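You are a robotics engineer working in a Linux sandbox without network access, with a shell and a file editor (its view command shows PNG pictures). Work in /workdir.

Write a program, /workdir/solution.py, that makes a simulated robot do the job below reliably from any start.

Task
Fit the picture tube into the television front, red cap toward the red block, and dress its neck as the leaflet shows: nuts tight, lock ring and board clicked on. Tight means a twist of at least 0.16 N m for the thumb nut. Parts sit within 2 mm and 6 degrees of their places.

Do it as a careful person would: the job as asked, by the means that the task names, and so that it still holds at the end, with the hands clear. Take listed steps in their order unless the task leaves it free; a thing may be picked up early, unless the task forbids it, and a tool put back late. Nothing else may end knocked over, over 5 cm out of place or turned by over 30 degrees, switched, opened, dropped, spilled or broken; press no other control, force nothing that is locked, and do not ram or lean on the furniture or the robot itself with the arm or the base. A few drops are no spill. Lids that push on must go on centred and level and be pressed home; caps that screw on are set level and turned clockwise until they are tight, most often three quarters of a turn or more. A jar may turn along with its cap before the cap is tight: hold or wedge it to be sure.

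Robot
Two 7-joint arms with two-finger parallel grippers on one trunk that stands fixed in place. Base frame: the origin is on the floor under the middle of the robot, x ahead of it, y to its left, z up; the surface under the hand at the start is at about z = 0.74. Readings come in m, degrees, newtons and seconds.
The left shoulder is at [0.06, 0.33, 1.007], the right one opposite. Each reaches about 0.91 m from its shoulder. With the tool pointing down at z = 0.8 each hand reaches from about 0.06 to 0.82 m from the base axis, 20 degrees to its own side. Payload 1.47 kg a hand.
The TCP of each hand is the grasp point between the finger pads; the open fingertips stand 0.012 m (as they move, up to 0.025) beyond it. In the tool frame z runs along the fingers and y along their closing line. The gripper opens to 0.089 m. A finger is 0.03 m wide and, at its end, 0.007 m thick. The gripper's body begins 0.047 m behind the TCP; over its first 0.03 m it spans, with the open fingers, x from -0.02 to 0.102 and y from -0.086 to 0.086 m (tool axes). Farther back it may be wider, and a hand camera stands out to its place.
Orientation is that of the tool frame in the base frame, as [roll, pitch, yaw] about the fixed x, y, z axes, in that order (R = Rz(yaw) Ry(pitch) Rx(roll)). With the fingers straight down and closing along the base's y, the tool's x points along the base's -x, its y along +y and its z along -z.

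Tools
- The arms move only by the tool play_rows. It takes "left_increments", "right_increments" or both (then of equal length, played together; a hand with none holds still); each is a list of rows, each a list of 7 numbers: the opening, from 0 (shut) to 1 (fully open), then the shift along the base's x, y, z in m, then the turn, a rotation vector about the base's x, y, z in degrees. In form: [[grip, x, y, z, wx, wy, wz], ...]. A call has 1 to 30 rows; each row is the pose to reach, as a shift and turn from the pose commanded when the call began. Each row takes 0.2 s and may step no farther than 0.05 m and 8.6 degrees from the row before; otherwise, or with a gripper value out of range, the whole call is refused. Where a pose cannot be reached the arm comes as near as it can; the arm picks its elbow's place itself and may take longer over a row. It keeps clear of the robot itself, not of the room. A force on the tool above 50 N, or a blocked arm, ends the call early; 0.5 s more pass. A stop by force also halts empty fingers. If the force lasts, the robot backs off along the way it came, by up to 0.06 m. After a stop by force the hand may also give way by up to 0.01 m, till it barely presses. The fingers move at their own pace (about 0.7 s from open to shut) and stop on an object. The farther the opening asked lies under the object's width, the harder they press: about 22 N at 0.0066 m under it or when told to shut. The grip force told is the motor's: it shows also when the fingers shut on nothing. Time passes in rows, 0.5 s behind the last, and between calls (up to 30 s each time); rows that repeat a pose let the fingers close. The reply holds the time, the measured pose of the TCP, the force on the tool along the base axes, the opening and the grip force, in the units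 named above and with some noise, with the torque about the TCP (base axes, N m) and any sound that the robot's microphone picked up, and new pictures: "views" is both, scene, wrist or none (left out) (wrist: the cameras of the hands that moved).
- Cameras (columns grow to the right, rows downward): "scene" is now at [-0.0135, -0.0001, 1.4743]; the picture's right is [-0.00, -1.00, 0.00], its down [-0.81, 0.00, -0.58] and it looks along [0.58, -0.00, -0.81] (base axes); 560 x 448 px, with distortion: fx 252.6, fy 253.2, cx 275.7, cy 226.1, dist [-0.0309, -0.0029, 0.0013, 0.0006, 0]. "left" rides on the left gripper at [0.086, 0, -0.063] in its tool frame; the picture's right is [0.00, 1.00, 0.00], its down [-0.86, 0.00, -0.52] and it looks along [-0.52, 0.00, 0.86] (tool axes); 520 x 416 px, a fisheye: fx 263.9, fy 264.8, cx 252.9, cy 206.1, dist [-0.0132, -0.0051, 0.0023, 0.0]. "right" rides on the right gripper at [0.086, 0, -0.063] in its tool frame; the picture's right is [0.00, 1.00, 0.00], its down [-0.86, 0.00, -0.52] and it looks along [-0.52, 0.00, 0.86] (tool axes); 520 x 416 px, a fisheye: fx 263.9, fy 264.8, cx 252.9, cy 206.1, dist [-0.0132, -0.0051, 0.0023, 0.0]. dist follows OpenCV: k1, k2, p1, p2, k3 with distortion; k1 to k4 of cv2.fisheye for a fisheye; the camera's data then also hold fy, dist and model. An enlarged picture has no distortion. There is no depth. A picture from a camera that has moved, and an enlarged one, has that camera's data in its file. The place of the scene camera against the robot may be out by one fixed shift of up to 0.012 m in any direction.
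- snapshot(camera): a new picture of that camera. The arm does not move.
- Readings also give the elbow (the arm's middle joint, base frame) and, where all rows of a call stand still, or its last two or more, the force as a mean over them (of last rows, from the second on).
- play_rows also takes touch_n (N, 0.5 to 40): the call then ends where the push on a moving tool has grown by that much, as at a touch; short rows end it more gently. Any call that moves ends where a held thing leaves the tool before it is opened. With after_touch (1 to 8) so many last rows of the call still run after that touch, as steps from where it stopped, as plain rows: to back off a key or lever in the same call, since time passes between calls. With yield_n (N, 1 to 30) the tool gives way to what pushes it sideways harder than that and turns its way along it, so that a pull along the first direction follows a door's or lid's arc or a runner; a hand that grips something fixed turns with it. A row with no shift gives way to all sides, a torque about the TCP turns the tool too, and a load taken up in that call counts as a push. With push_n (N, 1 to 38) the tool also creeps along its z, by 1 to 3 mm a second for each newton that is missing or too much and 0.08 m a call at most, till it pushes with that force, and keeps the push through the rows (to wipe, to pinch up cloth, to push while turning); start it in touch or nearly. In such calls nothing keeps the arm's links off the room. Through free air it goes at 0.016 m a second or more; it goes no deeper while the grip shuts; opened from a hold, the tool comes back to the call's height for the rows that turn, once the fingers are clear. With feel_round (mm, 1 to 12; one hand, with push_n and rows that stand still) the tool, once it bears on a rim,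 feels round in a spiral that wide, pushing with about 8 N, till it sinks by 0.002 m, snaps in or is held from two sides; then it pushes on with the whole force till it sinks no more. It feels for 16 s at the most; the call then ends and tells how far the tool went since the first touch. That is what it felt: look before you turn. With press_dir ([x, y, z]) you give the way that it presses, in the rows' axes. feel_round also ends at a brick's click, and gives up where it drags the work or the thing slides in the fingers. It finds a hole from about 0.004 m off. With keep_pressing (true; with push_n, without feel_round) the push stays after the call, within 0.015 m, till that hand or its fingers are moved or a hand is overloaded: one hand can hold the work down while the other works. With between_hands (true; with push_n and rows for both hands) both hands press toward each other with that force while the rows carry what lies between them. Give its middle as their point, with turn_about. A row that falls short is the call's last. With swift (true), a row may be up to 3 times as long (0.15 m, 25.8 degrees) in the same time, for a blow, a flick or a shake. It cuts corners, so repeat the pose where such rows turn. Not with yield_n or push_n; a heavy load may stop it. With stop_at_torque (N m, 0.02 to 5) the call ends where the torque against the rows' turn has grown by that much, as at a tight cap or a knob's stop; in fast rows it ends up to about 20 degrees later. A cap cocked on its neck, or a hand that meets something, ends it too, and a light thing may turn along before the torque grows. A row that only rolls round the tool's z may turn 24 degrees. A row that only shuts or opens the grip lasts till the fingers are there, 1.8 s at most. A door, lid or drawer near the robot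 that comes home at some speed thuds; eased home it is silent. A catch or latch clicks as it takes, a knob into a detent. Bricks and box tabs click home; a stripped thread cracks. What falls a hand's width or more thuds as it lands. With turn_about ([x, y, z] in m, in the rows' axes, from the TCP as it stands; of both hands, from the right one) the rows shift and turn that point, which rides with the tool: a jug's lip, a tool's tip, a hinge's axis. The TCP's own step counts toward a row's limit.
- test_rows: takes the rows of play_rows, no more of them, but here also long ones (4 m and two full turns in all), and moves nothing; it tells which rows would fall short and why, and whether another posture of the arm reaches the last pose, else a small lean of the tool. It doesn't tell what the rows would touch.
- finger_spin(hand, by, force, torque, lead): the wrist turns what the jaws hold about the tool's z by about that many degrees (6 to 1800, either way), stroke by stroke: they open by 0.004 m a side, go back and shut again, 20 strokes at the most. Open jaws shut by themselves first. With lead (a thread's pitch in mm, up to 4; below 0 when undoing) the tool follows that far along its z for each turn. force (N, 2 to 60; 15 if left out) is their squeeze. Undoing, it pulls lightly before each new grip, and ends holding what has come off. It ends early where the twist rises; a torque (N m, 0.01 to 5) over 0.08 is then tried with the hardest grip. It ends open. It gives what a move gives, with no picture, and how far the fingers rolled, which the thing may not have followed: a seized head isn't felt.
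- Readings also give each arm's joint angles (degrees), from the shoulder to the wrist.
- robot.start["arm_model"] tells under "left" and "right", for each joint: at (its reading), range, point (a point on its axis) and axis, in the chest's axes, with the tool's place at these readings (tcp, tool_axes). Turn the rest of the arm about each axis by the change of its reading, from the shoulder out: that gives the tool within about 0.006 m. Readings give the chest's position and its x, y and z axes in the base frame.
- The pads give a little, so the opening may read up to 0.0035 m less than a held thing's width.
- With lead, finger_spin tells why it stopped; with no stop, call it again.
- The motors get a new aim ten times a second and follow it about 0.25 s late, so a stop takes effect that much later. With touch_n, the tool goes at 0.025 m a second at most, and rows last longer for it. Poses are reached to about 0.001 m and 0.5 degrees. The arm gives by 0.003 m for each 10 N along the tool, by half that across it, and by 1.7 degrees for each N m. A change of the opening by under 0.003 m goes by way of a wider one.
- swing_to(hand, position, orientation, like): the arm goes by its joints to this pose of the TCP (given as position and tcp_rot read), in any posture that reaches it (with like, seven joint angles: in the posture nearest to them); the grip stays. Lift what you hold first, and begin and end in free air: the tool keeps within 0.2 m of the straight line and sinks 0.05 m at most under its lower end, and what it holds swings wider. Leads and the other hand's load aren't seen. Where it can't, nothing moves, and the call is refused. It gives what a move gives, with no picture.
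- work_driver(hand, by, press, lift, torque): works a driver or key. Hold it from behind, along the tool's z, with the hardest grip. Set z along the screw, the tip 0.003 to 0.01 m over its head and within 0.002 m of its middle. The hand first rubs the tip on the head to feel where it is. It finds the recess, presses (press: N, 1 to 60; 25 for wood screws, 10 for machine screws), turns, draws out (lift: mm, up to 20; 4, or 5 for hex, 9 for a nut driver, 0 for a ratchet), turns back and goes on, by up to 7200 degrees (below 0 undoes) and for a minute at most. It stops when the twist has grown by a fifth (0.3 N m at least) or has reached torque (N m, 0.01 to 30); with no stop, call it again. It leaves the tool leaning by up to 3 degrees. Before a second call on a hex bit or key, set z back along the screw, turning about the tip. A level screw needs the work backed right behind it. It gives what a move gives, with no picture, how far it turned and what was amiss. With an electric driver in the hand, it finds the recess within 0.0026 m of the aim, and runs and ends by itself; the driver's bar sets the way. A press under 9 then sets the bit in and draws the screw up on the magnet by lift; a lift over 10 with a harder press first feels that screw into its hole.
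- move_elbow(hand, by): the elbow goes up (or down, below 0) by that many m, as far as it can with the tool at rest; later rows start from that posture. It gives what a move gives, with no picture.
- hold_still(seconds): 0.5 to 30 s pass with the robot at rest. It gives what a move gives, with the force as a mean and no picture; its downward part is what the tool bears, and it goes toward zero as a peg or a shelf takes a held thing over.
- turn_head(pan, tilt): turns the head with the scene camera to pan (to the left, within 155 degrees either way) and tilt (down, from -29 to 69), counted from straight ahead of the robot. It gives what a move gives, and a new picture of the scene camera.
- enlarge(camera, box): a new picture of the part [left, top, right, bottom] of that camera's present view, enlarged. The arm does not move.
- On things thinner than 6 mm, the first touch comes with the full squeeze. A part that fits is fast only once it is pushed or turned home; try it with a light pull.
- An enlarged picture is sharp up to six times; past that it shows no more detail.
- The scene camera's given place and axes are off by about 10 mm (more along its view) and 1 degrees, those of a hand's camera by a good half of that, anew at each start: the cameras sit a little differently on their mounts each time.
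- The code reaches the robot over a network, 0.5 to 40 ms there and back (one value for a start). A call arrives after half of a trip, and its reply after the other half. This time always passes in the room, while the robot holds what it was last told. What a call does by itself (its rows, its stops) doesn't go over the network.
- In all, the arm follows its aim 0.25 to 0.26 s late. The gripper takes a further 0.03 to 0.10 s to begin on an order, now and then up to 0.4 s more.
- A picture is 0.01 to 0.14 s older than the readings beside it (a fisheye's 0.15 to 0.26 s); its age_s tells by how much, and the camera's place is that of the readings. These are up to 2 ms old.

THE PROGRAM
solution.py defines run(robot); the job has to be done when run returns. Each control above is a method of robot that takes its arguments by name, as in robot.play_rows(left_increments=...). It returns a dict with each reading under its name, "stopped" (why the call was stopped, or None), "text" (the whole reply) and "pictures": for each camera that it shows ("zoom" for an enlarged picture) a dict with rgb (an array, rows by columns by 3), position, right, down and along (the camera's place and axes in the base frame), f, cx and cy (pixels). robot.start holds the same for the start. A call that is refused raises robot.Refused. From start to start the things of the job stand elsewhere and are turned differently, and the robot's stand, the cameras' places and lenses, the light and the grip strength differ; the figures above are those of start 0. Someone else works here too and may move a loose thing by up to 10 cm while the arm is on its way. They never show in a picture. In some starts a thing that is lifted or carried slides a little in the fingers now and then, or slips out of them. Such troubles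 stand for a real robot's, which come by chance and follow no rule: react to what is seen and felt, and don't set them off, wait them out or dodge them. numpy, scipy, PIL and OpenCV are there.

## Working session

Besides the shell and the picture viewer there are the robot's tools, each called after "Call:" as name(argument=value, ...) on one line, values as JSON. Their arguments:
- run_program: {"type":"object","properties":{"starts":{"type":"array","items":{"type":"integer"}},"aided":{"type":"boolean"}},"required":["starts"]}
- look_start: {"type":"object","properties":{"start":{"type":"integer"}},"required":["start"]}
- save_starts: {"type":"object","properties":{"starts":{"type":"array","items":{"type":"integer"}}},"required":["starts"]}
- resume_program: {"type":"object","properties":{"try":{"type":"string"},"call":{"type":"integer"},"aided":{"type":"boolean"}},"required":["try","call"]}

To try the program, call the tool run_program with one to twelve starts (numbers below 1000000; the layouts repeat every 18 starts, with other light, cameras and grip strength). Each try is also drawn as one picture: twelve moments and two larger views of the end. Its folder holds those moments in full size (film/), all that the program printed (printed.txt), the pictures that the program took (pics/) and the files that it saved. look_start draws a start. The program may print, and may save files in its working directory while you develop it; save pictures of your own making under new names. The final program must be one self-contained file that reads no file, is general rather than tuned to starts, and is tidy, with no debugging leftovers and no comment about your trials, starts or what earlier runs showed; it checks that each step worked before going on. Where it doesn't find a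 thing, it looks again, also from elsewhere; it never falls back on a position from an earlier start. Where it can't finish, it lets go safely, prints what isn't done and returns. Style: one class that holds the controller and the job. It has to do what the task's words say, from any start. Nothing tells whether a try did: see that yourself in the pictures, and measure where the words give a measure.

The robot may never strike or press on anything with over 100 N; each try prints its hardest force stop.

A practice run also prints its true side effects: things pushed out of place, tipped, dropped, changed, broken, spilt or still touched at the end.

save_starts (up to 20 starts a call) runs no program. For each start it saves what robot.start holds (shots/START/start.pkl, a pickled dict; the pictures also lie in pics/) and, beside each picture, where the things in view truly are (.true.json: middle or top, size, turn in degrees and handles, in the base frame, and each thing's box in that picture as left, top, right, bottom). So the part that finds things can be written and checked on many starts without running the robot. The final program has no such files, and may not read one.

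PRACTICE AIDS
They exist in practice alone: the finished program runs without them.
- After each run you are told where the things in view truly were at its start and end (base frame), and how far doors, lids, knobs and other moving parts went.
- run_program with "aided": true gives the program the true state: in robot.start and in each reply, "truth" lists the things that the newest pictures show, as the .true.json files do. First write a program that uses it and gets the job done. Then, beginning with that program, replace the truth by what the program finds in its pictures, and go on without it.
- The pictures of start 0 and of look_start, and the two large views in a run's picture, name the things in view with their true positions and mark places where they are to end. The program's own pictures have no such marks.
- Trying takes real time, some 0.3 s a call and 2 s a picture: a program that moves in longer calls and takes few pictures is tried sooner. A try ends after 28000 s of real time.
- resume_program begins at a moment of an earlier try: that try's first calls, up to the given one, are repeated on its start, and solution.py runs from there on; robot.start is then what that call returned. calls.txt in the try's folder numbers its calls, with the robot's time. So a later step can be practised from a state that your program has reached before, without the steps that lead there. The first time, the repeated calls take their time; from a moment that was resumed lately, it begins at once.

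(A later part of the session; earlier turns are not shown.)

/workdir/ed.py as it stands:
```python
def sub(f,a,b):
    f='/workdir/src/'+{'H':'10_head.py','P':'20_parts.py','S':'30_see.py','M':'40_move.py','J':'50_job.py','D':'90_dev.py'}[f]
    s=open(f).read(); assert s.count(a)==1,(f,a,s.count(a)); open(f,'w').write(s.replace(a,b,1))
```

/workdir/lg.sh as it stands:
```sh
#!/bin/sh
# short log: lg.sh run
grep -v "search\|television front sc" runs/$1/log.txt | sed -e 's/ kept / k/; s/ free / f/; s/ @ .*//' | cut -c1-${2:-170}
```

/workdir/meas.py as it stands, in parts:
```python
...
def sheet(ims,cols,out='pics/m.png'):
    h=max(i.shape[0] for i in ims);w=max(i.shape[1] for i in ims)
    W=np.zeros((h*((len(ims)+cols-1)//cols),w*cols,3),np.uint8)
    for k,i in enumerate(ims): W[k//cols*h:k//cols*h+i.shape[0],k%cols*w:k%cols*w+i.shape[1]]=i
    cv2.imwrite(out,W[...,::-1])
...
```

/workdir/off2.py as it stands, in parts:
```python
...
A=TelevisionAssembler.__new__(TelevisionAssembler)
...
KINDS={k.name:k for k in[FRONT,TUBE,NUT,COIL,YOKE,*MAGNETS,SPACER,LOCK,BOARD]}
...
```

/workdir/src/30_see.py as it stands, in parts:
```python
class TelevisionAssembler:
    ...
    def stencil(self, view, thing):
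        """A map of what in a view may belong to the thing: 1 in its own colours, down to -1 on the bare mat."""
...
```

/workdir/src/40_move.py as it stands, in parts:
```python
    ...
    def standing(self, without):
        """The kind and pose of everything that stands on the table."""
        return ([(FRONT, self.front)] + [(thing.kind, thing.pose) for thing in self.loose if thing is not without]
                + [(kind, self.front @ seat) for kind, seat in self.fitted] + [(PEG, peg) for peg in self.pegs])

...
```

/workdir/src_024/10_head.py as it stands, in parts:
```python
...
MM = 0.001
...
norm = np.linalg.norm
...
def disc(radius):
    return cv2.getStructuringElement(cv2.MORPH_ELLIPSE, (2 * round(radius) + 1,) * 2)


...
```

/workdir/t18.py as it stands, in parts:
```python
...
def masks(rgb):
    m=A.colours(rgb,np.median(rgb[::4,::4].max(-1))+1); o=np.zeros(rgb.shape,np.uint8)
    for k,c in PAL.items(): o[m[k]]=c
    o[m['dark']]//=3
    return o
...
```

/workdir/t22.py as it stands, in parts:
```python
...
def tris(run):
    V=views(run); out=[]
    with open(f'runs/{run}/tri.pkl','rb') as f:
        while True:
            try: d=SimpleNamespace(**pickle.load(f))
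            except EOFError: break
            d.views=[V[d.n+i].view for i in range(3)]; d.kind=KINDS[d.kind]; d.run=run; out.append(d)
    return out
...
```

```bash
cd /workdir && ./lg.sh 030_start93 300 | grep tighten; ./lg.sh 030_start98 300 | grep tighten; python - <<'E'
import re
L=open('runs/030_start93/log.txt').read().split('\n')
t=[float(l.split()[0]) for l in L if 'tighten' in l][0]
for l in open('runs/030_start93/moves.txt'):
    if t-45<float(l.split()[0])<=t+2: print(l.rstrip()[:230])
E
```

```text
 309.0   tighten span 285 2129:0.00 2138:0.03 2147:0.02 2156:-0.05 2165:-0.02 2174:0.00 2183:0.01 2192:0.01 2201:0.06 2210:0.10 2219:0.11 2228:-0.01 2237:-0.02 2246:0.00 2255:0.22 2264:0.12 2273:0.17 2282:0.17 2291:0.10 2300:0.03 2309:-0.04 2318:0.19 2327:0.19 2336:0.10 2345:0.03 2354:-0.06 2363:0.2
 468.2   tighten span 105 2129:0.01 2138:0.03 2147:0.09 2156:0.15 2165:0.11 2174:0.03 2183:-0.05 2192:0.09 2201:0.29
 587.3   tighten span 225 2129:0.05 2138:0.07 2147:0.03 2156:-0.01 2165:0.10 2174:0.12 2183:0.22 2192:0.24
 719.3   tighten span 225 2129:0.02 2138:0.02 2147:0.00 2156:0.06 2165:0.20 2174:0.28
 272.7   tighten span 270 2129:0.01 2138:0.06 2147:0.04 2156:0.18 2165:0.20 2174:0.21 2183:0.15 2192:0.05 2201:-0.06 2210:0.15 2219:0.21
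 402.5   tighten span 150 2129:0.02 2138:0.03 2147:0.03 2156:0.10 2165:0.13 2174:0.19 2183:0.31
 517.6   tighten span 240 2129:0.05 2138:0.00 2147:0.03 2156:0.03 2165:-0.01 2174:-0.01 2183:-0.01 2192:0.06 2201:0.13 2210:0.23 2219:0.31
 645.7   tighten span 210 2129:0.01 2138:0.03 2147:0.02 2156:0.02 2165:-0.03 2174:0.07 2183:0.01 2192:0.07 2201:0.15 2210:0.09 2219:0.03 2228:-0.08 2237:0.20 2246:0.25
 264.4 left n14 {'swift': True, 'stop_at_torque': 0.15} at 531.7 -67.2 806.1 y173.0 t0.3 err [ 0.6 -0.3  0.2] F [0.2, -0.6, -0.2] M [-0.06, -0.04, -0.07] w 22.8 J 20 42 26 89 -21 54 -134
 268.9 left n15 {'swift': True} at 531.6 -67.1 806.5 y97.7 t0.1 err [ 0.5 -0.2  0.8] F [0.4, -0.2, -0.4] M [0.01, 0.01, 0.02] w 32.5 J 61 42 -26 89 21 54 125
 270.3 left n3  at 531.4 -67.1 806.5 y97.7 t0.0 err [ 0.3 -0.2  0.8] F [-0.8, -0.5, -0.5] M [-0.02, 0.05, 0.0] w 22.6 J 61 42 -26 89 21 54 125
 272.2 left n7 {'swift': True, 'stop_at_torque': 0.15} at 531.6 -67.7 806.1 y-27.2 t0.4 err [ 0.5 -0.8  0.4] F [3.4, -1.3, 0.4] M [-0.01, -0.04, 0.04] w 22.6 J 43 38 -3 90 2 52 12
 273.3 left n3  at 531.6 -67.9 805.8 y-36.2 t0.1 err [ 0.5 -1.   0.1] F [1.0, 0.2, -0.7] M [0.01, -0.06, 0.0] w 22.6 J 41 39 -1 90 1 52 3
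 274.5 left n3  at 531.6 -68.0 805.8 y-44.9 t0.1 err [ 0.5 -1.1  0.1] F [0.9, 0.3, -0.5] M [0.02, 0.02, 0.03] w 22.6 J 40 39 0 89 -0 52 -4
 275.6 left n3  at 531.6 -68.0 805.7 y-53.8 t0.1 err [ 0.5 -1.1  0. ] F [0.2, 0.4, -0.8] M [0.03, 0.01, 0.02] w 22.6 J 38 39 2 90 -2 52 -12
 276.5 left n2  at 531.5 -68.1 805.7 y-63.0 t0.1 err [ 0.4 -1.2  0. ] F [0.5, -0.5, 0.1] M [0.01, 0.0, -0.05] w 22.6 J 37 39 4 90 -3 52 -21
 278.4 left n3  at 531.4 -68.1 805.7 y-72.0 t0.1 err [ 0.3 -1.2  0. ] F [0.2, -2.4, -3.0] M [-0.07, 0.0, -0.02] w 22.6 J 36 39 6 90 -5 52 -29
 279.6 left n3  at 531.0 -68.3 806.0 y-81.2 t0.1 err [-0.1 -1.4  0.3] F [0.5, -0.6, -2.4] M [-0.01, 0.0, 0.0] w 22.6 J 34 39 8 90 -6 52 -37
 280.5 left n2  at 531.9 -67.2 805.8 y-90.2 t0.1 err [ 0.8 -0.3  0.1] F [2.2, -2.4, -1.7] M [0.0, 0.02, 0.01] w 22.6 J 32 39 10 90 -8 52 -46
 281.6 left n3  at 530.7 -68.2 805.6 y-99.1 t0.1 err [-0.4 -1.3 -0.1] F [0.9, -1.6, 0.1] M [-0.02, 0.01, 0.01] w 22.6 J 31 39 12 90 -9 52 -54
 282.9 left n3  at 530.8 -68.1 805.6 y-108.2 t0.2 err [-0.3 -1.2 -0.1] F [-0.1, -0.5, 0.9] M [-0.02, -0.02, 0.06] w 22.6 J 30 39 13 90 -10 52 -62
 284.0 left n3  at 530.8 -68.1 805.6 y-117.0 t0.3 err [-0.3 -1.2 -0.1] F [-2.8, 0.7, -0.1] M [-0.04, 0.02, 0.1] w 22.6 J 30 39 13 90 -10 52 -71
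 285.2 left n3  at 530.8 -68.0 805.6 y-125.7 t0.3 err [-0.3 -1.1 -0.1] F [-0.4, -2.0, -2.6] M [-0.01, 0.01, 0.11] w 22.6 J 28 40 15 90 -12 52 -79
 286.1 left n2  at 532.4 -66.5 806.1 y-134.9 t0.2 err [1.3 0.4 0.4] F [1.4, 0.3, -2.0] M [0.03, 0.05, -0.01] w 22.6 J 27 40 17 90 -13 52 -87
 287.0 left n2  at 531.1 -67.2 806.6 y-144.0 t0.2 err [ 0.  -0.3  0.9] F [0.5, 0.2, -1.6] M [0.01, -0.01, -0.02] w 22.3 J 25 40 19 90 -15 53 -95
 288.2 left n3  at 531.1 -67.3 806.9 y-153.2 t0.1 err [ 0.  -0.4  1.2] F [-2.5, 1.4, -0.2] M [0.07, 0.09, 0.0] w 21.2 J 24 40 20 89 -16 54 -103
 289.3 left n3  at 531.3 -67.2 806.9 y-161.7 t0.1 err [ 0.2 -0.3  1.2] F [-2.2, 1.5, 0.5] M [-0.01, 0.03, 0.22] w 21.1 J 23 41 22 89 -18 54 -111
 291.2 left n3  at 531.1 -67.2 806.9 y-170.8 t0.1 err [ 0.  -0.3  1.2] F [-1.1, 0.3, 2.8] M [0.1, 0.0, 0.12] w 21.4 J 22 41 24 89 -19 54 -119
 292.3 left n3  at 531.2 -67.2 806.7 y-179.8 t0.1 err [ 0.1 -0.3  1. ] F [0.5, 0.1, 0.0] M [0.0, -0.02, 0.17] w 22.8 J 20 41 26 89 -21 54 -127
 296.1 left n15 {'swift': True} at 531.4 -68.2 806.6 y98.1 t0.2 err [ 0.3 -1.3  0.9] F [0.1, 0.3, -0.7] M [-0.06, 0.02, -0.02] w 32.6 J 62 42 -28 89 23 55 125
 297.6 left n3  at 531.6 -68.0 806.7 y98.2 t0.2 err [ 0.5 -1.1  1. ] F [-0.9, 0.8, 1.3] M [0.03, 0.06, 0.06] w 22.0 J 62 42 -28 89 23 55 125
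 298.8 left n3  at 531.5 -67.9 806.6 y89.1 t0.2 err [ 0.4 -1.   0.9] F [-0.2, -0.3, -0.2] M [0.04, 0.04, 0.17] w 22.5 J 60 42 -26 89 21 54 117
 299.9 left n3  at 531.4 -67.9 806.6 y80.3 t0.2 err [ 0.3 -1.   0.9] F [-1.9, 0.8, 1.7] M [0.0, -0.01, 0.1] w 22.5 J 59 41 -24 89 20 54 109
 301.0 left n3  at 531.2 -68.2 806.6 y70.9 t0.1 err [ 0.1 -1.3  0.9] F [0.0, -0.1, -0.1] M [0.0, 0.0, 0.03] w 22.5 J 58 41 -22 89 18 54 100
 302.1 left n3  at 531.4 -67.5 806.7 y61.9 t0.1 err [ 0.3 -0.6  1. ] F [1.4, -1.0, -0.3] M [-0.02, -0.05, -0.04] w 22.1 J 56 40 -20 89 16 53 92
 303.3 left n3  at 531.7 -67.1 806.7 y53.4 t0.1 err [ 0.6 -0.2  1. ] F [0.2, 1.6, 1.0] M [-0.01, -0.07, 0.19] w 21.6 J 55 40 -19 89 15 53 85
 304.4 left n3  at 530.7 -68.2 806.6 y44.4 t0.3 err [-0.4 -1.3  0.9] F [-0.7, 1.0, 0.6] M [-0.05, 0.0, 0.19] w 22.3 J 54 40 -17 89 13 53 77
 305.5 left n3  at 531.2 -67.6 806.5 y35.0 t0.1 err [ 0.1 -0.7  0.8] F [-1.5, 0.0, 0.6] M [0.02, 0.01, 0.1] w 22.9 J 52 40 -15 89 12 53 68
 306.7 left n3  at 531.2 -67.5 806.4 y26.0 t0.1 err [ 0.1 -0.6  0.7] F [0.0, 0.1, -0.4] M [0.01, 0.0, 0.03] w 22.9 J 51 39 -13 90 10 52 60
 307.8 left n3  at 531.3 -67.4 806.4 y16.8 t0.2 err [ 0.2 -0.5  0.7] F [-0.2, 0.1, 0.2] M [0.01, 0.04, -0.06] w 21.8 J 49 39 -12 90 9 52 52
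 309.0 left n3  at 530.8 -67.5 806.4 y8.5 t0.2 err [-0.3 -0.6  0.7] F [0.5, 0.7, 0.4] M [-0.01, 0.07, 0.21] w 21.9 J 48 39 -10 89 8 52 44
 309.9 left n1  at 530.9 -68.0 806.5 y8.0 t0.2 err [-0.2 -1.1  0.8] F [-0.7, 0.1, -0.4] M [0.01, 0.03, 0.0] w 37.9 J 48 39 -10 89 8 52 44
```

```bash
cd /workdir && awk '$1>735 && $1<1300' runs/030_start98/moves.txt | sed -e 's/M \[[^]]*\] //' | grep -v " n2  \| n1  " | awk '{ if ($0 ~ /touch_n/ || $0 ~ / n3  / || $1>1235) print}' | cut -c1-200
```

```text
 769.2 right n46 {'touch_n': 4.0} at 533.7 -298.3 809.9 y59.9 t0.2 err [ 0.5 -0.1 31.1] F [0.5, -0.1, 0.6] w 38.3 J -16 16 20 127 -9 39 -50  stopped in row 28 (right hand): the force on the tool chang
 770.8 right n3  at 533.7 -298.3 810.0 y59.9 t0.2 err [0.  0.  0.1] F [0.1, -0.4, 0.5] w 0.1 J -16 16 20 127 -9 39 -50  
 808.2 right n47 {'touch_n': 4.0} at 534.0 -299.1 801.4 y70.0 t15.0 err [ 0.3  0.4 22.7] F [-0.1, 0.6, 1.2] w 38.5 J -17 23 28 119 -30 53 -40  stopped in row 3 (right hand): the force on the tool chan
 809.8 right n3  at 534.0 -299.0 801.8 y70.0 t15.0 err [0.  0.1 0.4] F [0.3, 0.8, 1.2] w 0.0 J -17 23 28 119 -30 53 -40  
 853.1 right n46 {'touch_n': 4.0} at 537.7 -312.6 778.0 y49.9 t14.9 err [ 0.7 -0.3 -0.4] F [0.0, -0.3, -0.7] w 39.0 J -27 18 26 135 12 20 -64  
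 854.8 right n3  at 537.6 -312.6 778.0 y49.9 t14.9 err [ 0.6 -0.3 -0.4] F [0.3, 0.2, -0.5] w 0.0 J -27 18 26 135 12 20 -64  
 896.4 right n35 {'touch_n': 4.0} at 555.0 -321.1 789.5 y10.0 t15.2 err [ 0.2  0.  -1. ] F [0.1, 1.2, 0.0] w 39.5 J -33 37 40 105 -27 65 10  
 897.9 right n3  at 555.0 -321.1 789.5 y10.0 t15.2 err [ 0.2  0.  -1. ] F [0.5, 0.0, 0.5] w 0.1 J -33 37 40 105 -27 65 10  
 939.7 right n43 {'touch_n': 4.0} at 542.7 -313.8 778.7 y40.2 t0.1 err [-0.   0.  -0.6] F [-0.3, -0.5, 0.4] w 38.3 J -3 20 5 126 -3 34 -36  
 941.2 right n3  at 542.7 -313.7 778.7 y40.2 t0.1 err [-0.   0.1 -0.6] F [-0.3, 0.7, -0.6] w 0.0 J -3 20 5 126 -3 34 -36  
 980.7 right n31 {'touch_n': 4.0} at 554.5 -326.0 794.4 y9.8 t14.9 err [ 0.5 -0.5  0.7] F [-0.6, 1.2, 0.1] w 39.2 J -6 29 8 106 -7 60 -4  
 982.3 right n3  at 554.5 -326.0 794.4 y9.8 t14.9 err [ 0.5 -0.5  0.7] F [0.6, -0.2, 0.5] w 0.0 J -6 29 8 106 -7 60 -4  
1039.1 left n33 {'touch_n': 4.0} at 474.5 -331.8 799.2 y170.0 t30.2 err [-0.1  0.5 -0.6] F [-0.1, -0.4, 0.2] w 41.4 J 57 68 16 46 -48 55 -104  
1040.6 left n3  at 474.4 -331.8 799.1 y170.0 t30.2 err [-0.2  0.5 -0.7] F [0.1, -0.7, 0.5] w 0.0 J 57 68 16 46 -48 55 -104  
1087.4 right n48 {'touch_n': 4.0} at 514.0 -319.8 804.3 y70.0 t0.1 err [ 0.9 -0.4 26.1] F [-0.2, 0.6, 0.0] w 38.4 J -44 18 45 131 -20 38 -54  stopped in row 2 (right hand): the force on the tool chang
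1089.0 right n3  at 514.4 -320.1 805.1 y70.0 t0.2 err [ 0.4 -0.3  0.8] F [1.7, -0.9, 2.3] w 24.9 J -44 18 45 131 -20 38 -54  
1100.3 right n22 {'touch_n': 3.0} at 472.3 -204.5 827.2 y-60.0 t49.6 err [ 0.   0.1 28.2] F [-0.9, -0.5, 1.2] w 24.9 J -11 23 52 131 -71 76 148  stopped in row 3 (right hand): the force on the tool ch
1133.2 right n38 {'touch_n': 4.0} at 456.2 -160.1 795.0 y120.2 t30.3 err [-0.3 -0.  12.9] F [0.5, 0.4, 1.4] w 39.5 J -7 19 43 132 -57 54 -42  stopped in row 28 (right hand): the force on the tool chan
1134.5 right n3  at 455.7 -156.8 801.6 y120.1 t30.4 err [-0.5  3.3  6.6] F [-5.1, 1.4, 16.4] w 0.0 J -7 18 44 132 -56 55 -42  
1172.8 right n38 {'touch_n': 4.0} at 471.2 -161.1 792.8 y109.7 t29.8 err [ 0.2  1.1 10.4] F [0.5, 0.0, 0.9] w 38.9 J -16 30 54 124 -60 66 -34  stopped in row 29 (right hand): the force on the tool cha
1174.3 right n3  at 472.4 -155.3 800.3 y109.7 t29.5 err [1.2 5.8 7.5] F [-1.2, 4.8, 15.4] w 4.6 J -16 29 54 124 -59 66 -34  
1213.1 right n39 {'touch_n': 4.0} at 471.3 -168.0 793.1 y120.0 t30.1 err [-0.  -0.1 12.2] F [0.1, 0.3, 1.3] w 39.5 J -17 24 52 130 -63 58 -41  stopped in row 29 (right hand): the force on the tool cha
1214.5 right n3  at 470.8 -164.8 798.2 y120.0 t30.1 err [-0.5  3.2  5.1] F [-0.9, 0.3, 0.7] w 0.1 J -17 24 53 130 -62 58 -41  stopped in row 3 (right hand): the held thing left the tool; the commanded
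1238.5 right n19  at 461.5 -177.5 987.2 y128.6 t0.3 err [0.4 0.  0.1] F [0.6, 0.0, -0.4] w 88.8 J -41 -16 56 122 15 67 -120  
1246.8 right n15  at 483.5 -170.6 853.9 y99.8 t29.9 err [ 0.8  0.  -0.8] F [-0.6, 0.0, -0.9] w 38.7 J -85 -32 112 122 1 55 -72  
1255.9 right n40 {'touch_n': 4.0} at 482.4 -170.6 777.7 y100.4 t29.9 err [-0.3  0.   0.9] F [-0.2, -0.6, 0.7] w 38.7 J -93 -40 123 124 8 45 -73  
1257.2 right n3  at 482.6 -170.5 777.9 y100.4 t29.9 err [-0.1  0.1  1.1] F [0.2, 1.0, 0.1] w 27.9 J -93 -40 122 124 8 45 -73  
1261.4 right n18  at 482.5 -171.2 865.3 y100.3 t30.2 err [-0.2 -0.6  0.6] F [0.2, 0.0, -0.6] w 27.9 J -83 -31 110 122 1 56 -73  
1270.1 right n38  at 482.2 -219.8 842.7 y-59.3 t61.7 err [-0.2 -0.5  0.2] F [-0.8, 0.3, -1.3] w 27.9 J -88 -30 125 132 -48 54 136  
1274.2 right n22 {'touch_n': 3.0} at 483.0 -218.8 817.7 y-60.9 t62.3 err [0.6 0.5 4.2] F [0.3, 0.0, -0.1] w 27.9 J -90 -35 128 132 -47 50 139  stopped in row 18 (right hand): the force on the tool cha
1278.1 right n12  at 482.5 -218.8 916.1 y-60.9 t62.2 err [-0.5  0.   0.4] F [-0.2, 0.1, -0.7] w 44.2 J -78 -17 117 132 -53 65 133  
1281.6 right n21  at 395.9 -338.3 1071.8 y-31.6 t0.3 err [ 95.9 131.7   1.8] F [0.2, 0.1, -0.1] w 44.2 J -98 60 132 122 -41 103 74  stopped in row 15 (right hand): the arm was blocked (forearm on some
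1295.6 right n18  at 485.6 -220.1 863.7 y-0.1 t0.3 err [-0.3 -1.  -0.5] F [-0.2, 0.1, 0.3] w 44.2 J -124 -4 138 132 4 45 12  
```

View /workdir/runs/030_start98/film.png

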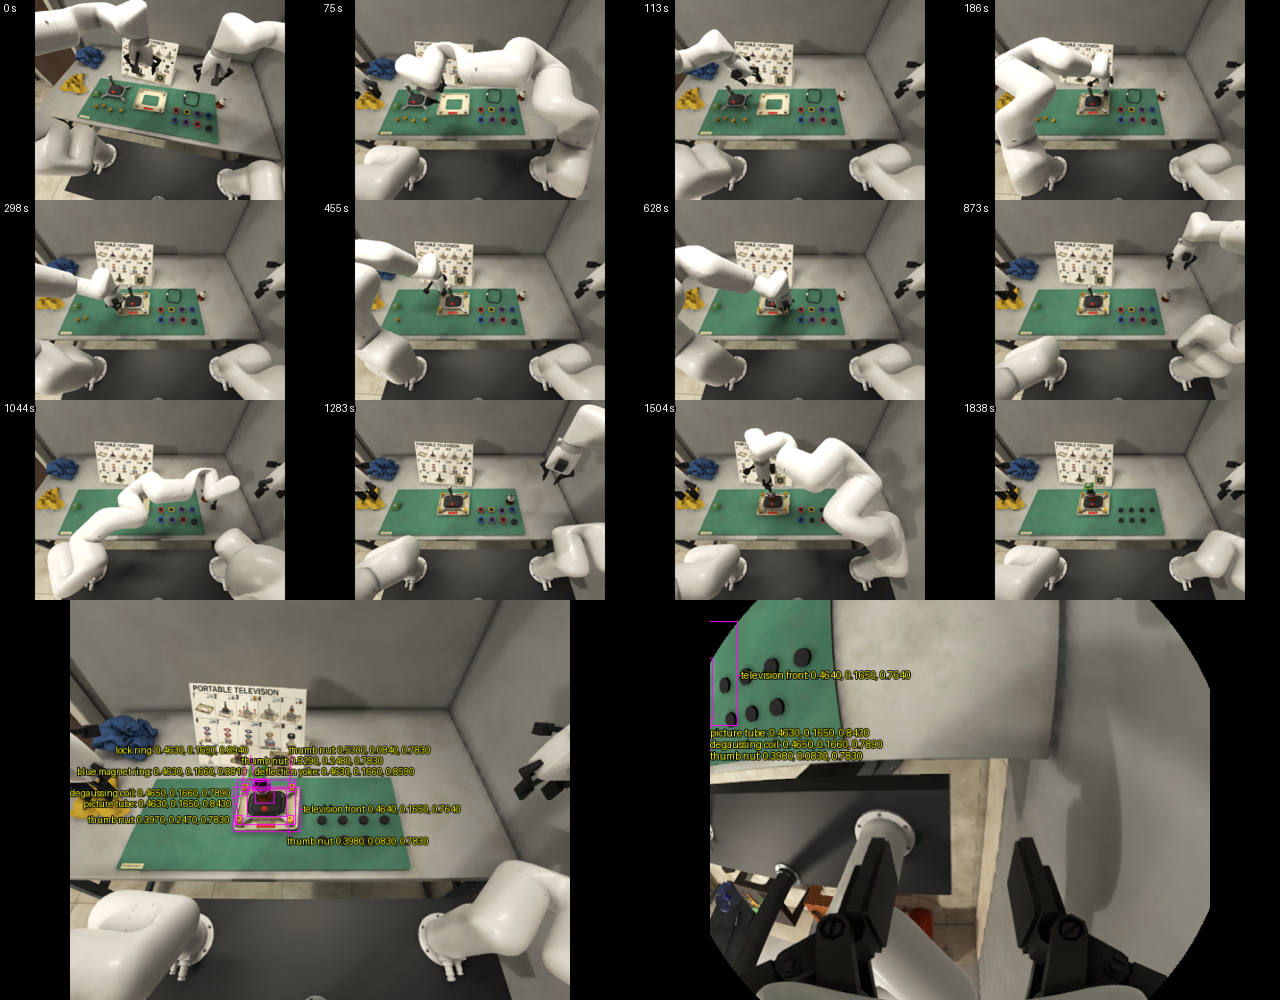

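```bash
cd /workdir && cat t22.py; cat off2.py | head -60; grep -n "yoke" runs/030_start98/log.txt | head -8
```

```text
from off2 import *
from off2 import _d,_r
KINDS['peg']=PEG
def tris(run):
    V=views(run); out=[]
    with open(f'runs/{run}/tri.pkl','rb') as f:
        while True:
            try: d=SimpleNamespace(**pickle.load(f))
            except EOFError: break
            d.views=[V[d.n+i].view for i in range(3)]; d.kind=KINDS[d.kind]; d.run=run; out.append(d)
    return out
def overlay(d,pose,W=260):
    ims=[]
    for v in d.views:
        p=apply(pose,np.array([0,0,d.kind.height/2*MM])); c=project(v,p); w=int((max(d.kind.radius,d.kind.height/2)*1.3+8)*MM*v.focal/norm(v.pose[:3,3]-p))*2
        im=cv2.resize(cv2.getRectSubPix(np.uint8(255*(v.rgb/255)**.7),(w,w),tuple(map(float,c))),(W,W))
        for q in project(v,apply(pose,d.kind.body[::2]*MM)): cv2.circle(im,tuple(np.int32(((q-c)*W/w+W/2-.5)*16).tolist()),10,(255,0,255),-1,cv2.LINE_AA,4)
        cv2.putText(im,'%s %d'%(d.run[9:],d.n),(3,14),0,.5,(255,255,0),1); ims.append(im)
    return ims
def redo(d):
    A.mat=getattr(d,"mat",np.array([[.28,-.43],[.28,.5],[.75,.5],[.75,-.43]])); A.front=d.front; A.standing=lambda t:[(KINDS[k],p) for k,p in d.standing]; res=[]
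    A.note_triangulation=lambda vs,t,p,s:res.extend([p,s])
    t=time.time(); A.triangulate(d.views,SimpleNamespace(kind=d.kind,pose=d.guess)); pose,score=res
    print(d.run,d.n,d.kind.name,'%.2f'%score,'mid',apply(pose,np.array([0,0,d.kind.height/2*MM]))*1000,'slant %.0f'%np.degrees(np.arccos(pose[2,2])),'dir %.0f'%heading(pose[:,2]),'low %.1f'%((apply(pose,d.kind.body*MM)[:,2].min()-A.front[2,3])/MM),'%.1fs'%(time.time()-t))
    return pose
if __name__=='__main__':
    ims=[]
    for run in sys.argv[3:]:
        for d in tris(run):
            if any(k in d.kind.name for k in sys.argv[2].split(',')): ims+=overlay(d,redo(d) if sys.argv[1]=='r' else d.pose)
    sheet(ims,6)
import pickle,sys,time,numpy as np,cv2
from meas import sheet
exec(''.join(open('src/'+f).read() for f in['10_head.py','20_parts.py','30_see.py','40_move.py','50_job.py']))
np.set_printoptions(precision=2,suppress=True,linewidth=200)
A=TelevisionAssembler.__new__(TelevisionAssembler)
def _d(p): return '%.1f %.1f %.1f y%.1f t%.1f'%(*(p[:3,3]*1000),heading(p[:,0]),tilt(p))
def _r(a,b):
    q=inv(a)@b; return '(%.2f %.2f %.2f y%.1f t%.1f)'%(*(q[:3,3]*1000),heading(q[:,0]),tilt(q))
def note(view,kind,guess,score,kept,ks,free,fs,pose): print('   ',kind.name,'sc %.2f'%score,'kept',_r(guess,kept),'%.2f'%ks,'free',_r(kept,free),'%.2f'%fs,'FREE' if pose is free else '','@',_d(pose))
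A.note=note
KINDS={k.name:k for k in[FRONT,TUBE,NUT,COIL,YOKE,*MAGNETS,SPACER,LOCK,BOARD]}
def views(run):
    out={}
    with open(f'runs/{run}/views.pkl','rb') as f:
        while True:
            try: d=pickle.load(f)
            except EOFError: break
            v=SimpleNamespace(**d['view']); v.rgb=np.float32(cv2.imdecode(v.rgb,1)); d['view']=v; d['kind']=RIM if d['rim'] else KINDS.get(d['kind']); d['kind']=SimpleNamespace(**vars(d['kind'])|{'solids':d['solids']}) if 'solids' in d else d['kind']; out[d['n']]=SimpleNamespace(**d)
    return out
def draw(v,kind,pose,text='',W=520):
    S=W/max(v.rgb.shape[:2])
    im=cv2.resize(np.uint8(255*(v.rgb/255)**0.7),None,fx=S,fy=S,interpolation=cv2.INTER_AREA)
    m=A.match(v,kind,pose,2.5) if pose is not None and kind is not None else None
    if m is not None:
        for q,o,w in zip(project(v,apply(pose,m.points)),m.offset,m.weight):
            q=(q+0.5)*S-0.5
            cv2.circle(im,(int(q[0]*16),int(q[1]*16)),16,(0,255,0) if abs(o)<1.2 and w>0.2 else (255,0,255),-1,cv2.LINE_AA,4)
    cv2.putText(im,text,(5,18),0,0.55,(255,255,0),2)
    return im
if __name__=='__main__':
    W=int(sys.argv[1]); ims=[]
    for a in sys.argv[2:]:
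        run,idx=a.split(':'); V=views(run)
        for part_ in idx.split(','):
            lo,*hi=map(int,part_.split('-'))
            for i in range(lo,(hi or [lo])[0]+1): ims.append(draw(V[i].view,V[i].kind,V[i].pose,f'{run[4:]} {i}',W))
    sheet(ims,1560//W)
5:  14.1   search yoke 1.11 527 -310 | 0.89 473 -291 | 0.73 417 242 | 0.72 413 80 | 0.71 501 237 | 0.70 523 179
96: 730.9 ===== yoke (0, 0, 78)
98: 756.2   TRI#38 yoke 0.99 510.0 -335.9 801.8 y158.6 t48.7 slant 131 low -0.3
100: 793.5   TRI#41 yoke 0.99 513.3 -346.9 798.2 y179.4 t53.6 slant 126 low -0.1
103: 834.2   TRI#44 yoke 0.99 509.4 -348.9 794.3 y171.6 t57.8 slant 122 low -0.6
105: 878.2   TRI#47 yoke 1.00 493.4 -335.8 774.4 y-77.0 t89.4 slant 89 low -0.9
108: 922.1   TRI#50 yoke 1.00 502.4 -347.0 790.7 y-39.9 t62.3 slant 118 low -0.2
110: 963.2   TRI#53 yoke 1.00 492.3 -332.8 767.6 y-63.2 t79.6 slant 80 low -7.2
```

```bash
cd /workdir && cat > t28.py <<'E'
from t22 import *
ims=[]
for a in sys.argv[1:]:
    run,ns=a.split(':')
    for d in tris(run):
        if str(d.n) in ns.split(','):
            A.front=d.front; A.standing=lambda t:[(KINDS[k],p) for k,p in d.standing]; A.mat=d.mat
            for v in d.views:
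                ims.append(cv2.resize(np.uint8(v.rgb),(260,208)))
            for v in d.views:
                s=A.stencil(v,SimpleNamespace(kind=d.kind,pose=d.guess)); ims.append(cv2.resize(np.uint8(np.dstack([s]*3)*127+128),(260,208)))
sheet(ims,6)
E
python t28.py 030_start98:38,47,56,62,71 029_start86:40
```

```text
(no output)
```

View /workdir/pics/m.png

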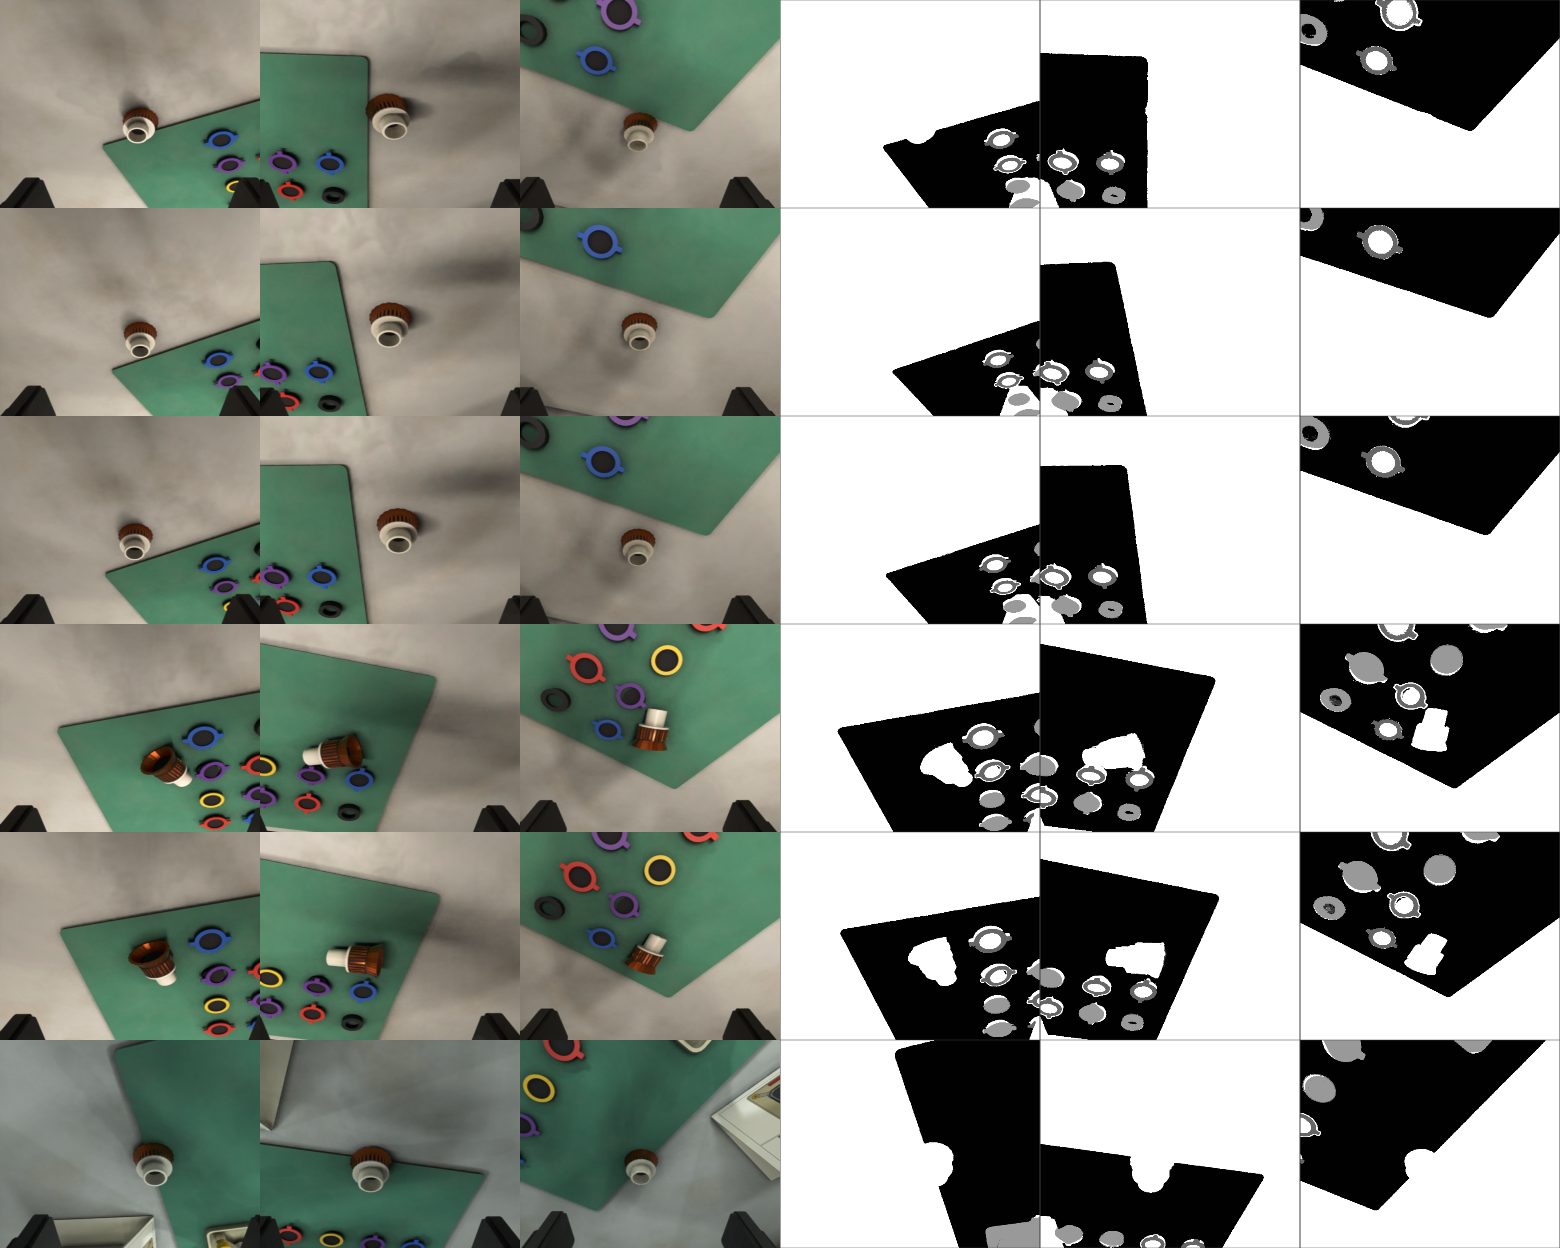

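```bash
cd /workdir && cp -r src src_030 && python - <<'E'
from ed import sub
sub('S','''        """A map of what in a view may belong to the thing: 1 in its own colours, down to -1 on the bare mat."""''','''        """A map of what in a view may belong to the thing: 1 in its own colours, down to -1 on bare mat or table."""''')
sub('S','''        for kind, pose in self.standing(thing):
            outline =''','''        scale = MM * view.focal / norm(thing.pose[:3, 3] - view.pose[:3, 3])
        tone = cv2.GaussianBlur(np.log(view.rgb.mean(-1) + 20), (0, 0), 0.7 * scale)
        plain = np.uint8(masks["grey"] & (np.hypot(*np.gradient(tone)) * scale < 0.018))
        stencil[cv2.morphologyEx(plain, cv2.MORPH_OPEN, disc(14 * scale)) > 0] = -1
        for kind, pose in self.standing(thing):
            outline =''')
E
python t28.py 030_start98:38,47,56,62,71 029_start86:40; ls runs/*/tri.pkl
```

```text
runs/023_start12/tri.pkl
runs/023_start3/tri.pkl
runs/024_start0/tri.pkl
runs/024_start17/tri.pkl
runs/026_start73/tri.pkl
runs/026_start74/tri.pkl
runs/026_start78/tri.pkl
runs/027_start5/tri.pkl
runs/027_start6/tri.pkl
runs/028_start5/tri.pkl
runs/029_start81/tri.pkl
runs/029_start83/tri.pkl
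runs/029_start86/tri.pkl
runs/030_start98/tri.pkl
```

View /workdir/pics/m.png

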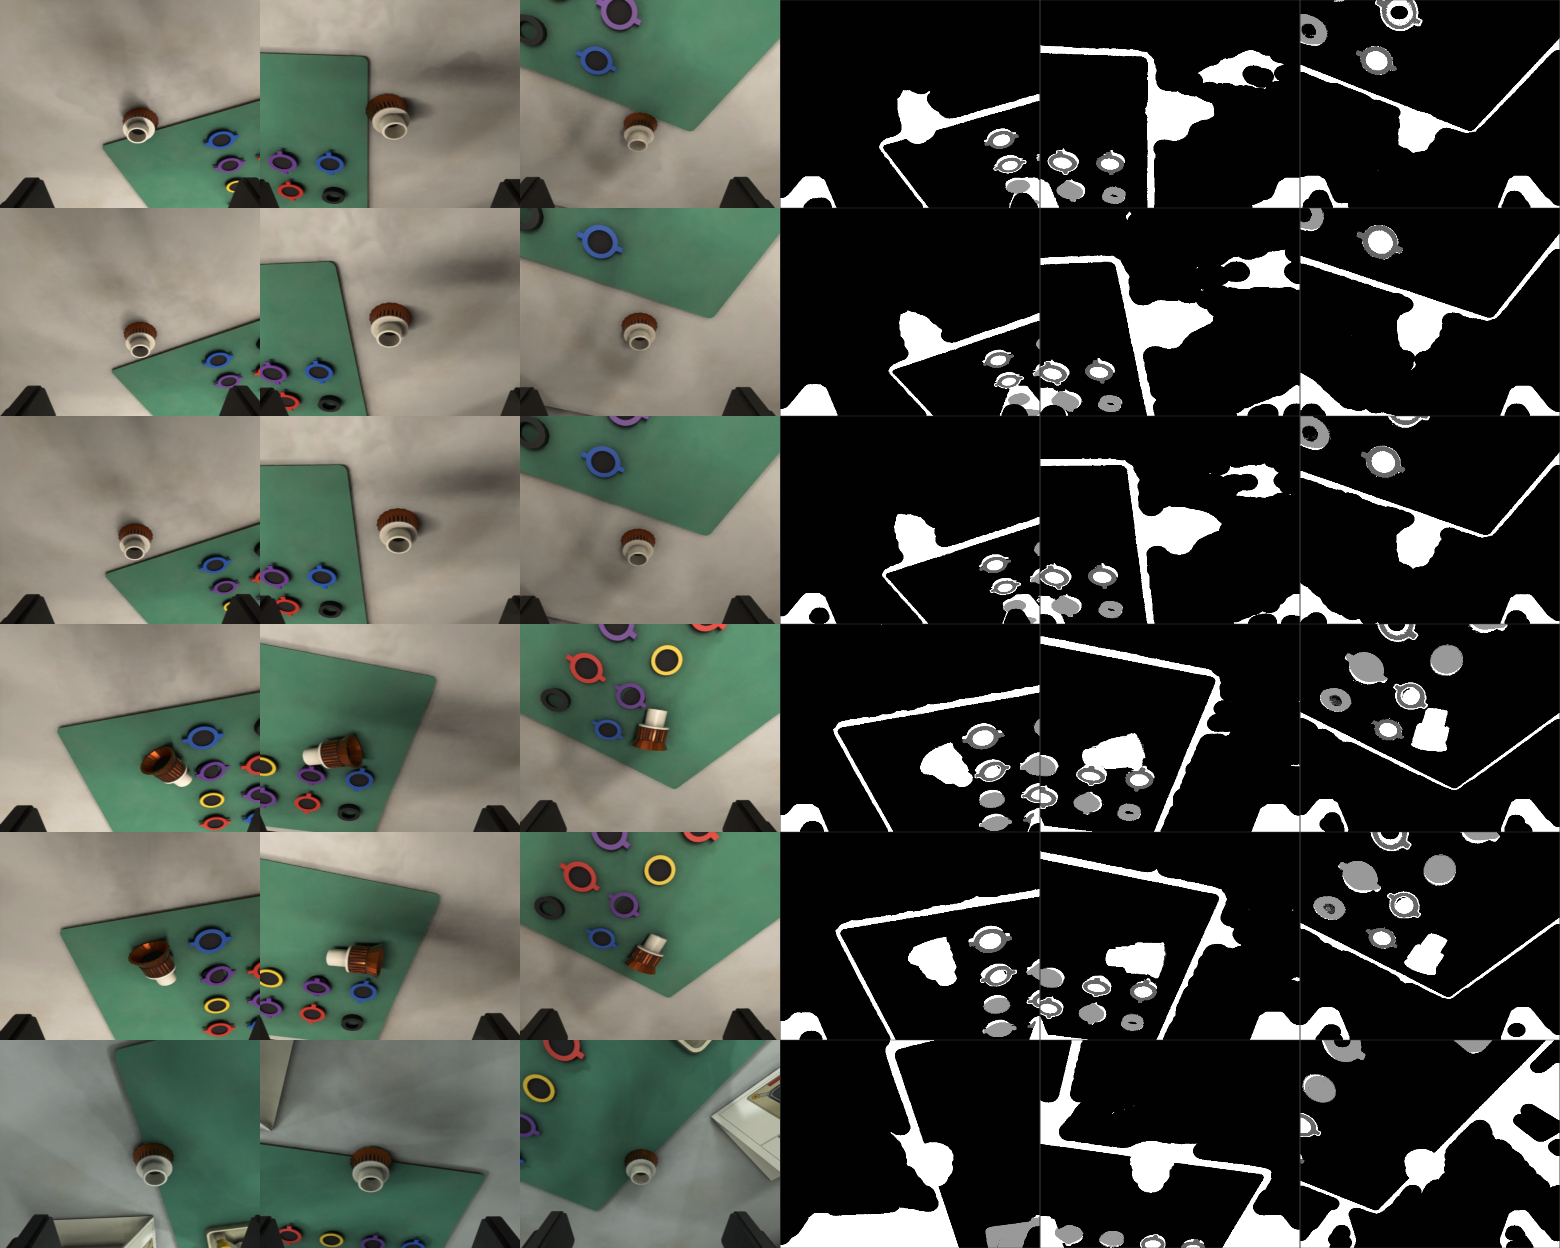

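```bash
cd /workdir && python t22.py r yoke 030_start98 029_start86 023_start12 023_start3 026_start78
```

```text
030_start98 38 yoke 0.99 mid [ 520.34 -314.24  777.47] slant 8 dir -55 low -7.0 4.0s
030_start98 41 yoke 0.98 mid [ 519.39 -323.48  775.57] slant 4 dir -119 low -7.0 4.1s
030_start98 44 yoke 0.99 mid [ 522.8  -330.3   776.23] slant 5 dir -120 low -7.0 4.2s
030_start98 47 yoke 0.97 mid [ 513.21 -337.    774.42] slant 1 dir -163 low -7.0 3.5s
030_start98 50 yoke 0.97 mid [ 512.65 -338.44  774.33] slant 1 dir -60 low -7.0 3.5s
030_start98 53 yoke 0.97 mid [ 511.48 -337.34  775.71] slant 4 dir -69 low -7.0 3.8s
030_start98 56 yoke 0.99 mid [ 511.02 -338.64  775.86] slant 4 dir -60 low -7.0 4.1s
030_start98 59 yoke 0.99 mid [ 512.86 -334.39  778.45] slant 10 dir -78 low -6.9 4.0s
030_start98 62 yoke 0.91 mid [ 467.47 -182.86  769.95] slant 102 dir 116 low -0.4 4.1s
030_start98 65 yoke 0.98 mid [ 480.25 -186.33  768.64] slant 101 dir 111 low -1.7 4.2s
030_start98 68 yoke 0.98 mid [ 484.07 -194.27  769.88] slant 101 dir 114 low -0.4 4.0s
030_start98 71 yoke 0.98 mid [ 489.39 -202.62  768.67] slant 100 dir 102 low -1.6 4.0s
029_start86 40 yoke 0.99 mid [ 646.5  -213.48  778.14] slant 10 dir 159 low -7.0 3.9s
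023_start12 43 yoke 0.19 mid [551.42 139.74 778.6 ] slant 69 dir 8 low -7.1 3.8s
023_start3 46 yoke 0.19 mid [467.16 -63.75 778.61] slant 84 dir -12 low -0.2 3.7s
026_start78 47 yoke 1.00 mid [310.42 -55.58 781.1 ] slant 1 dir 67 low -0.0 3.7s
```

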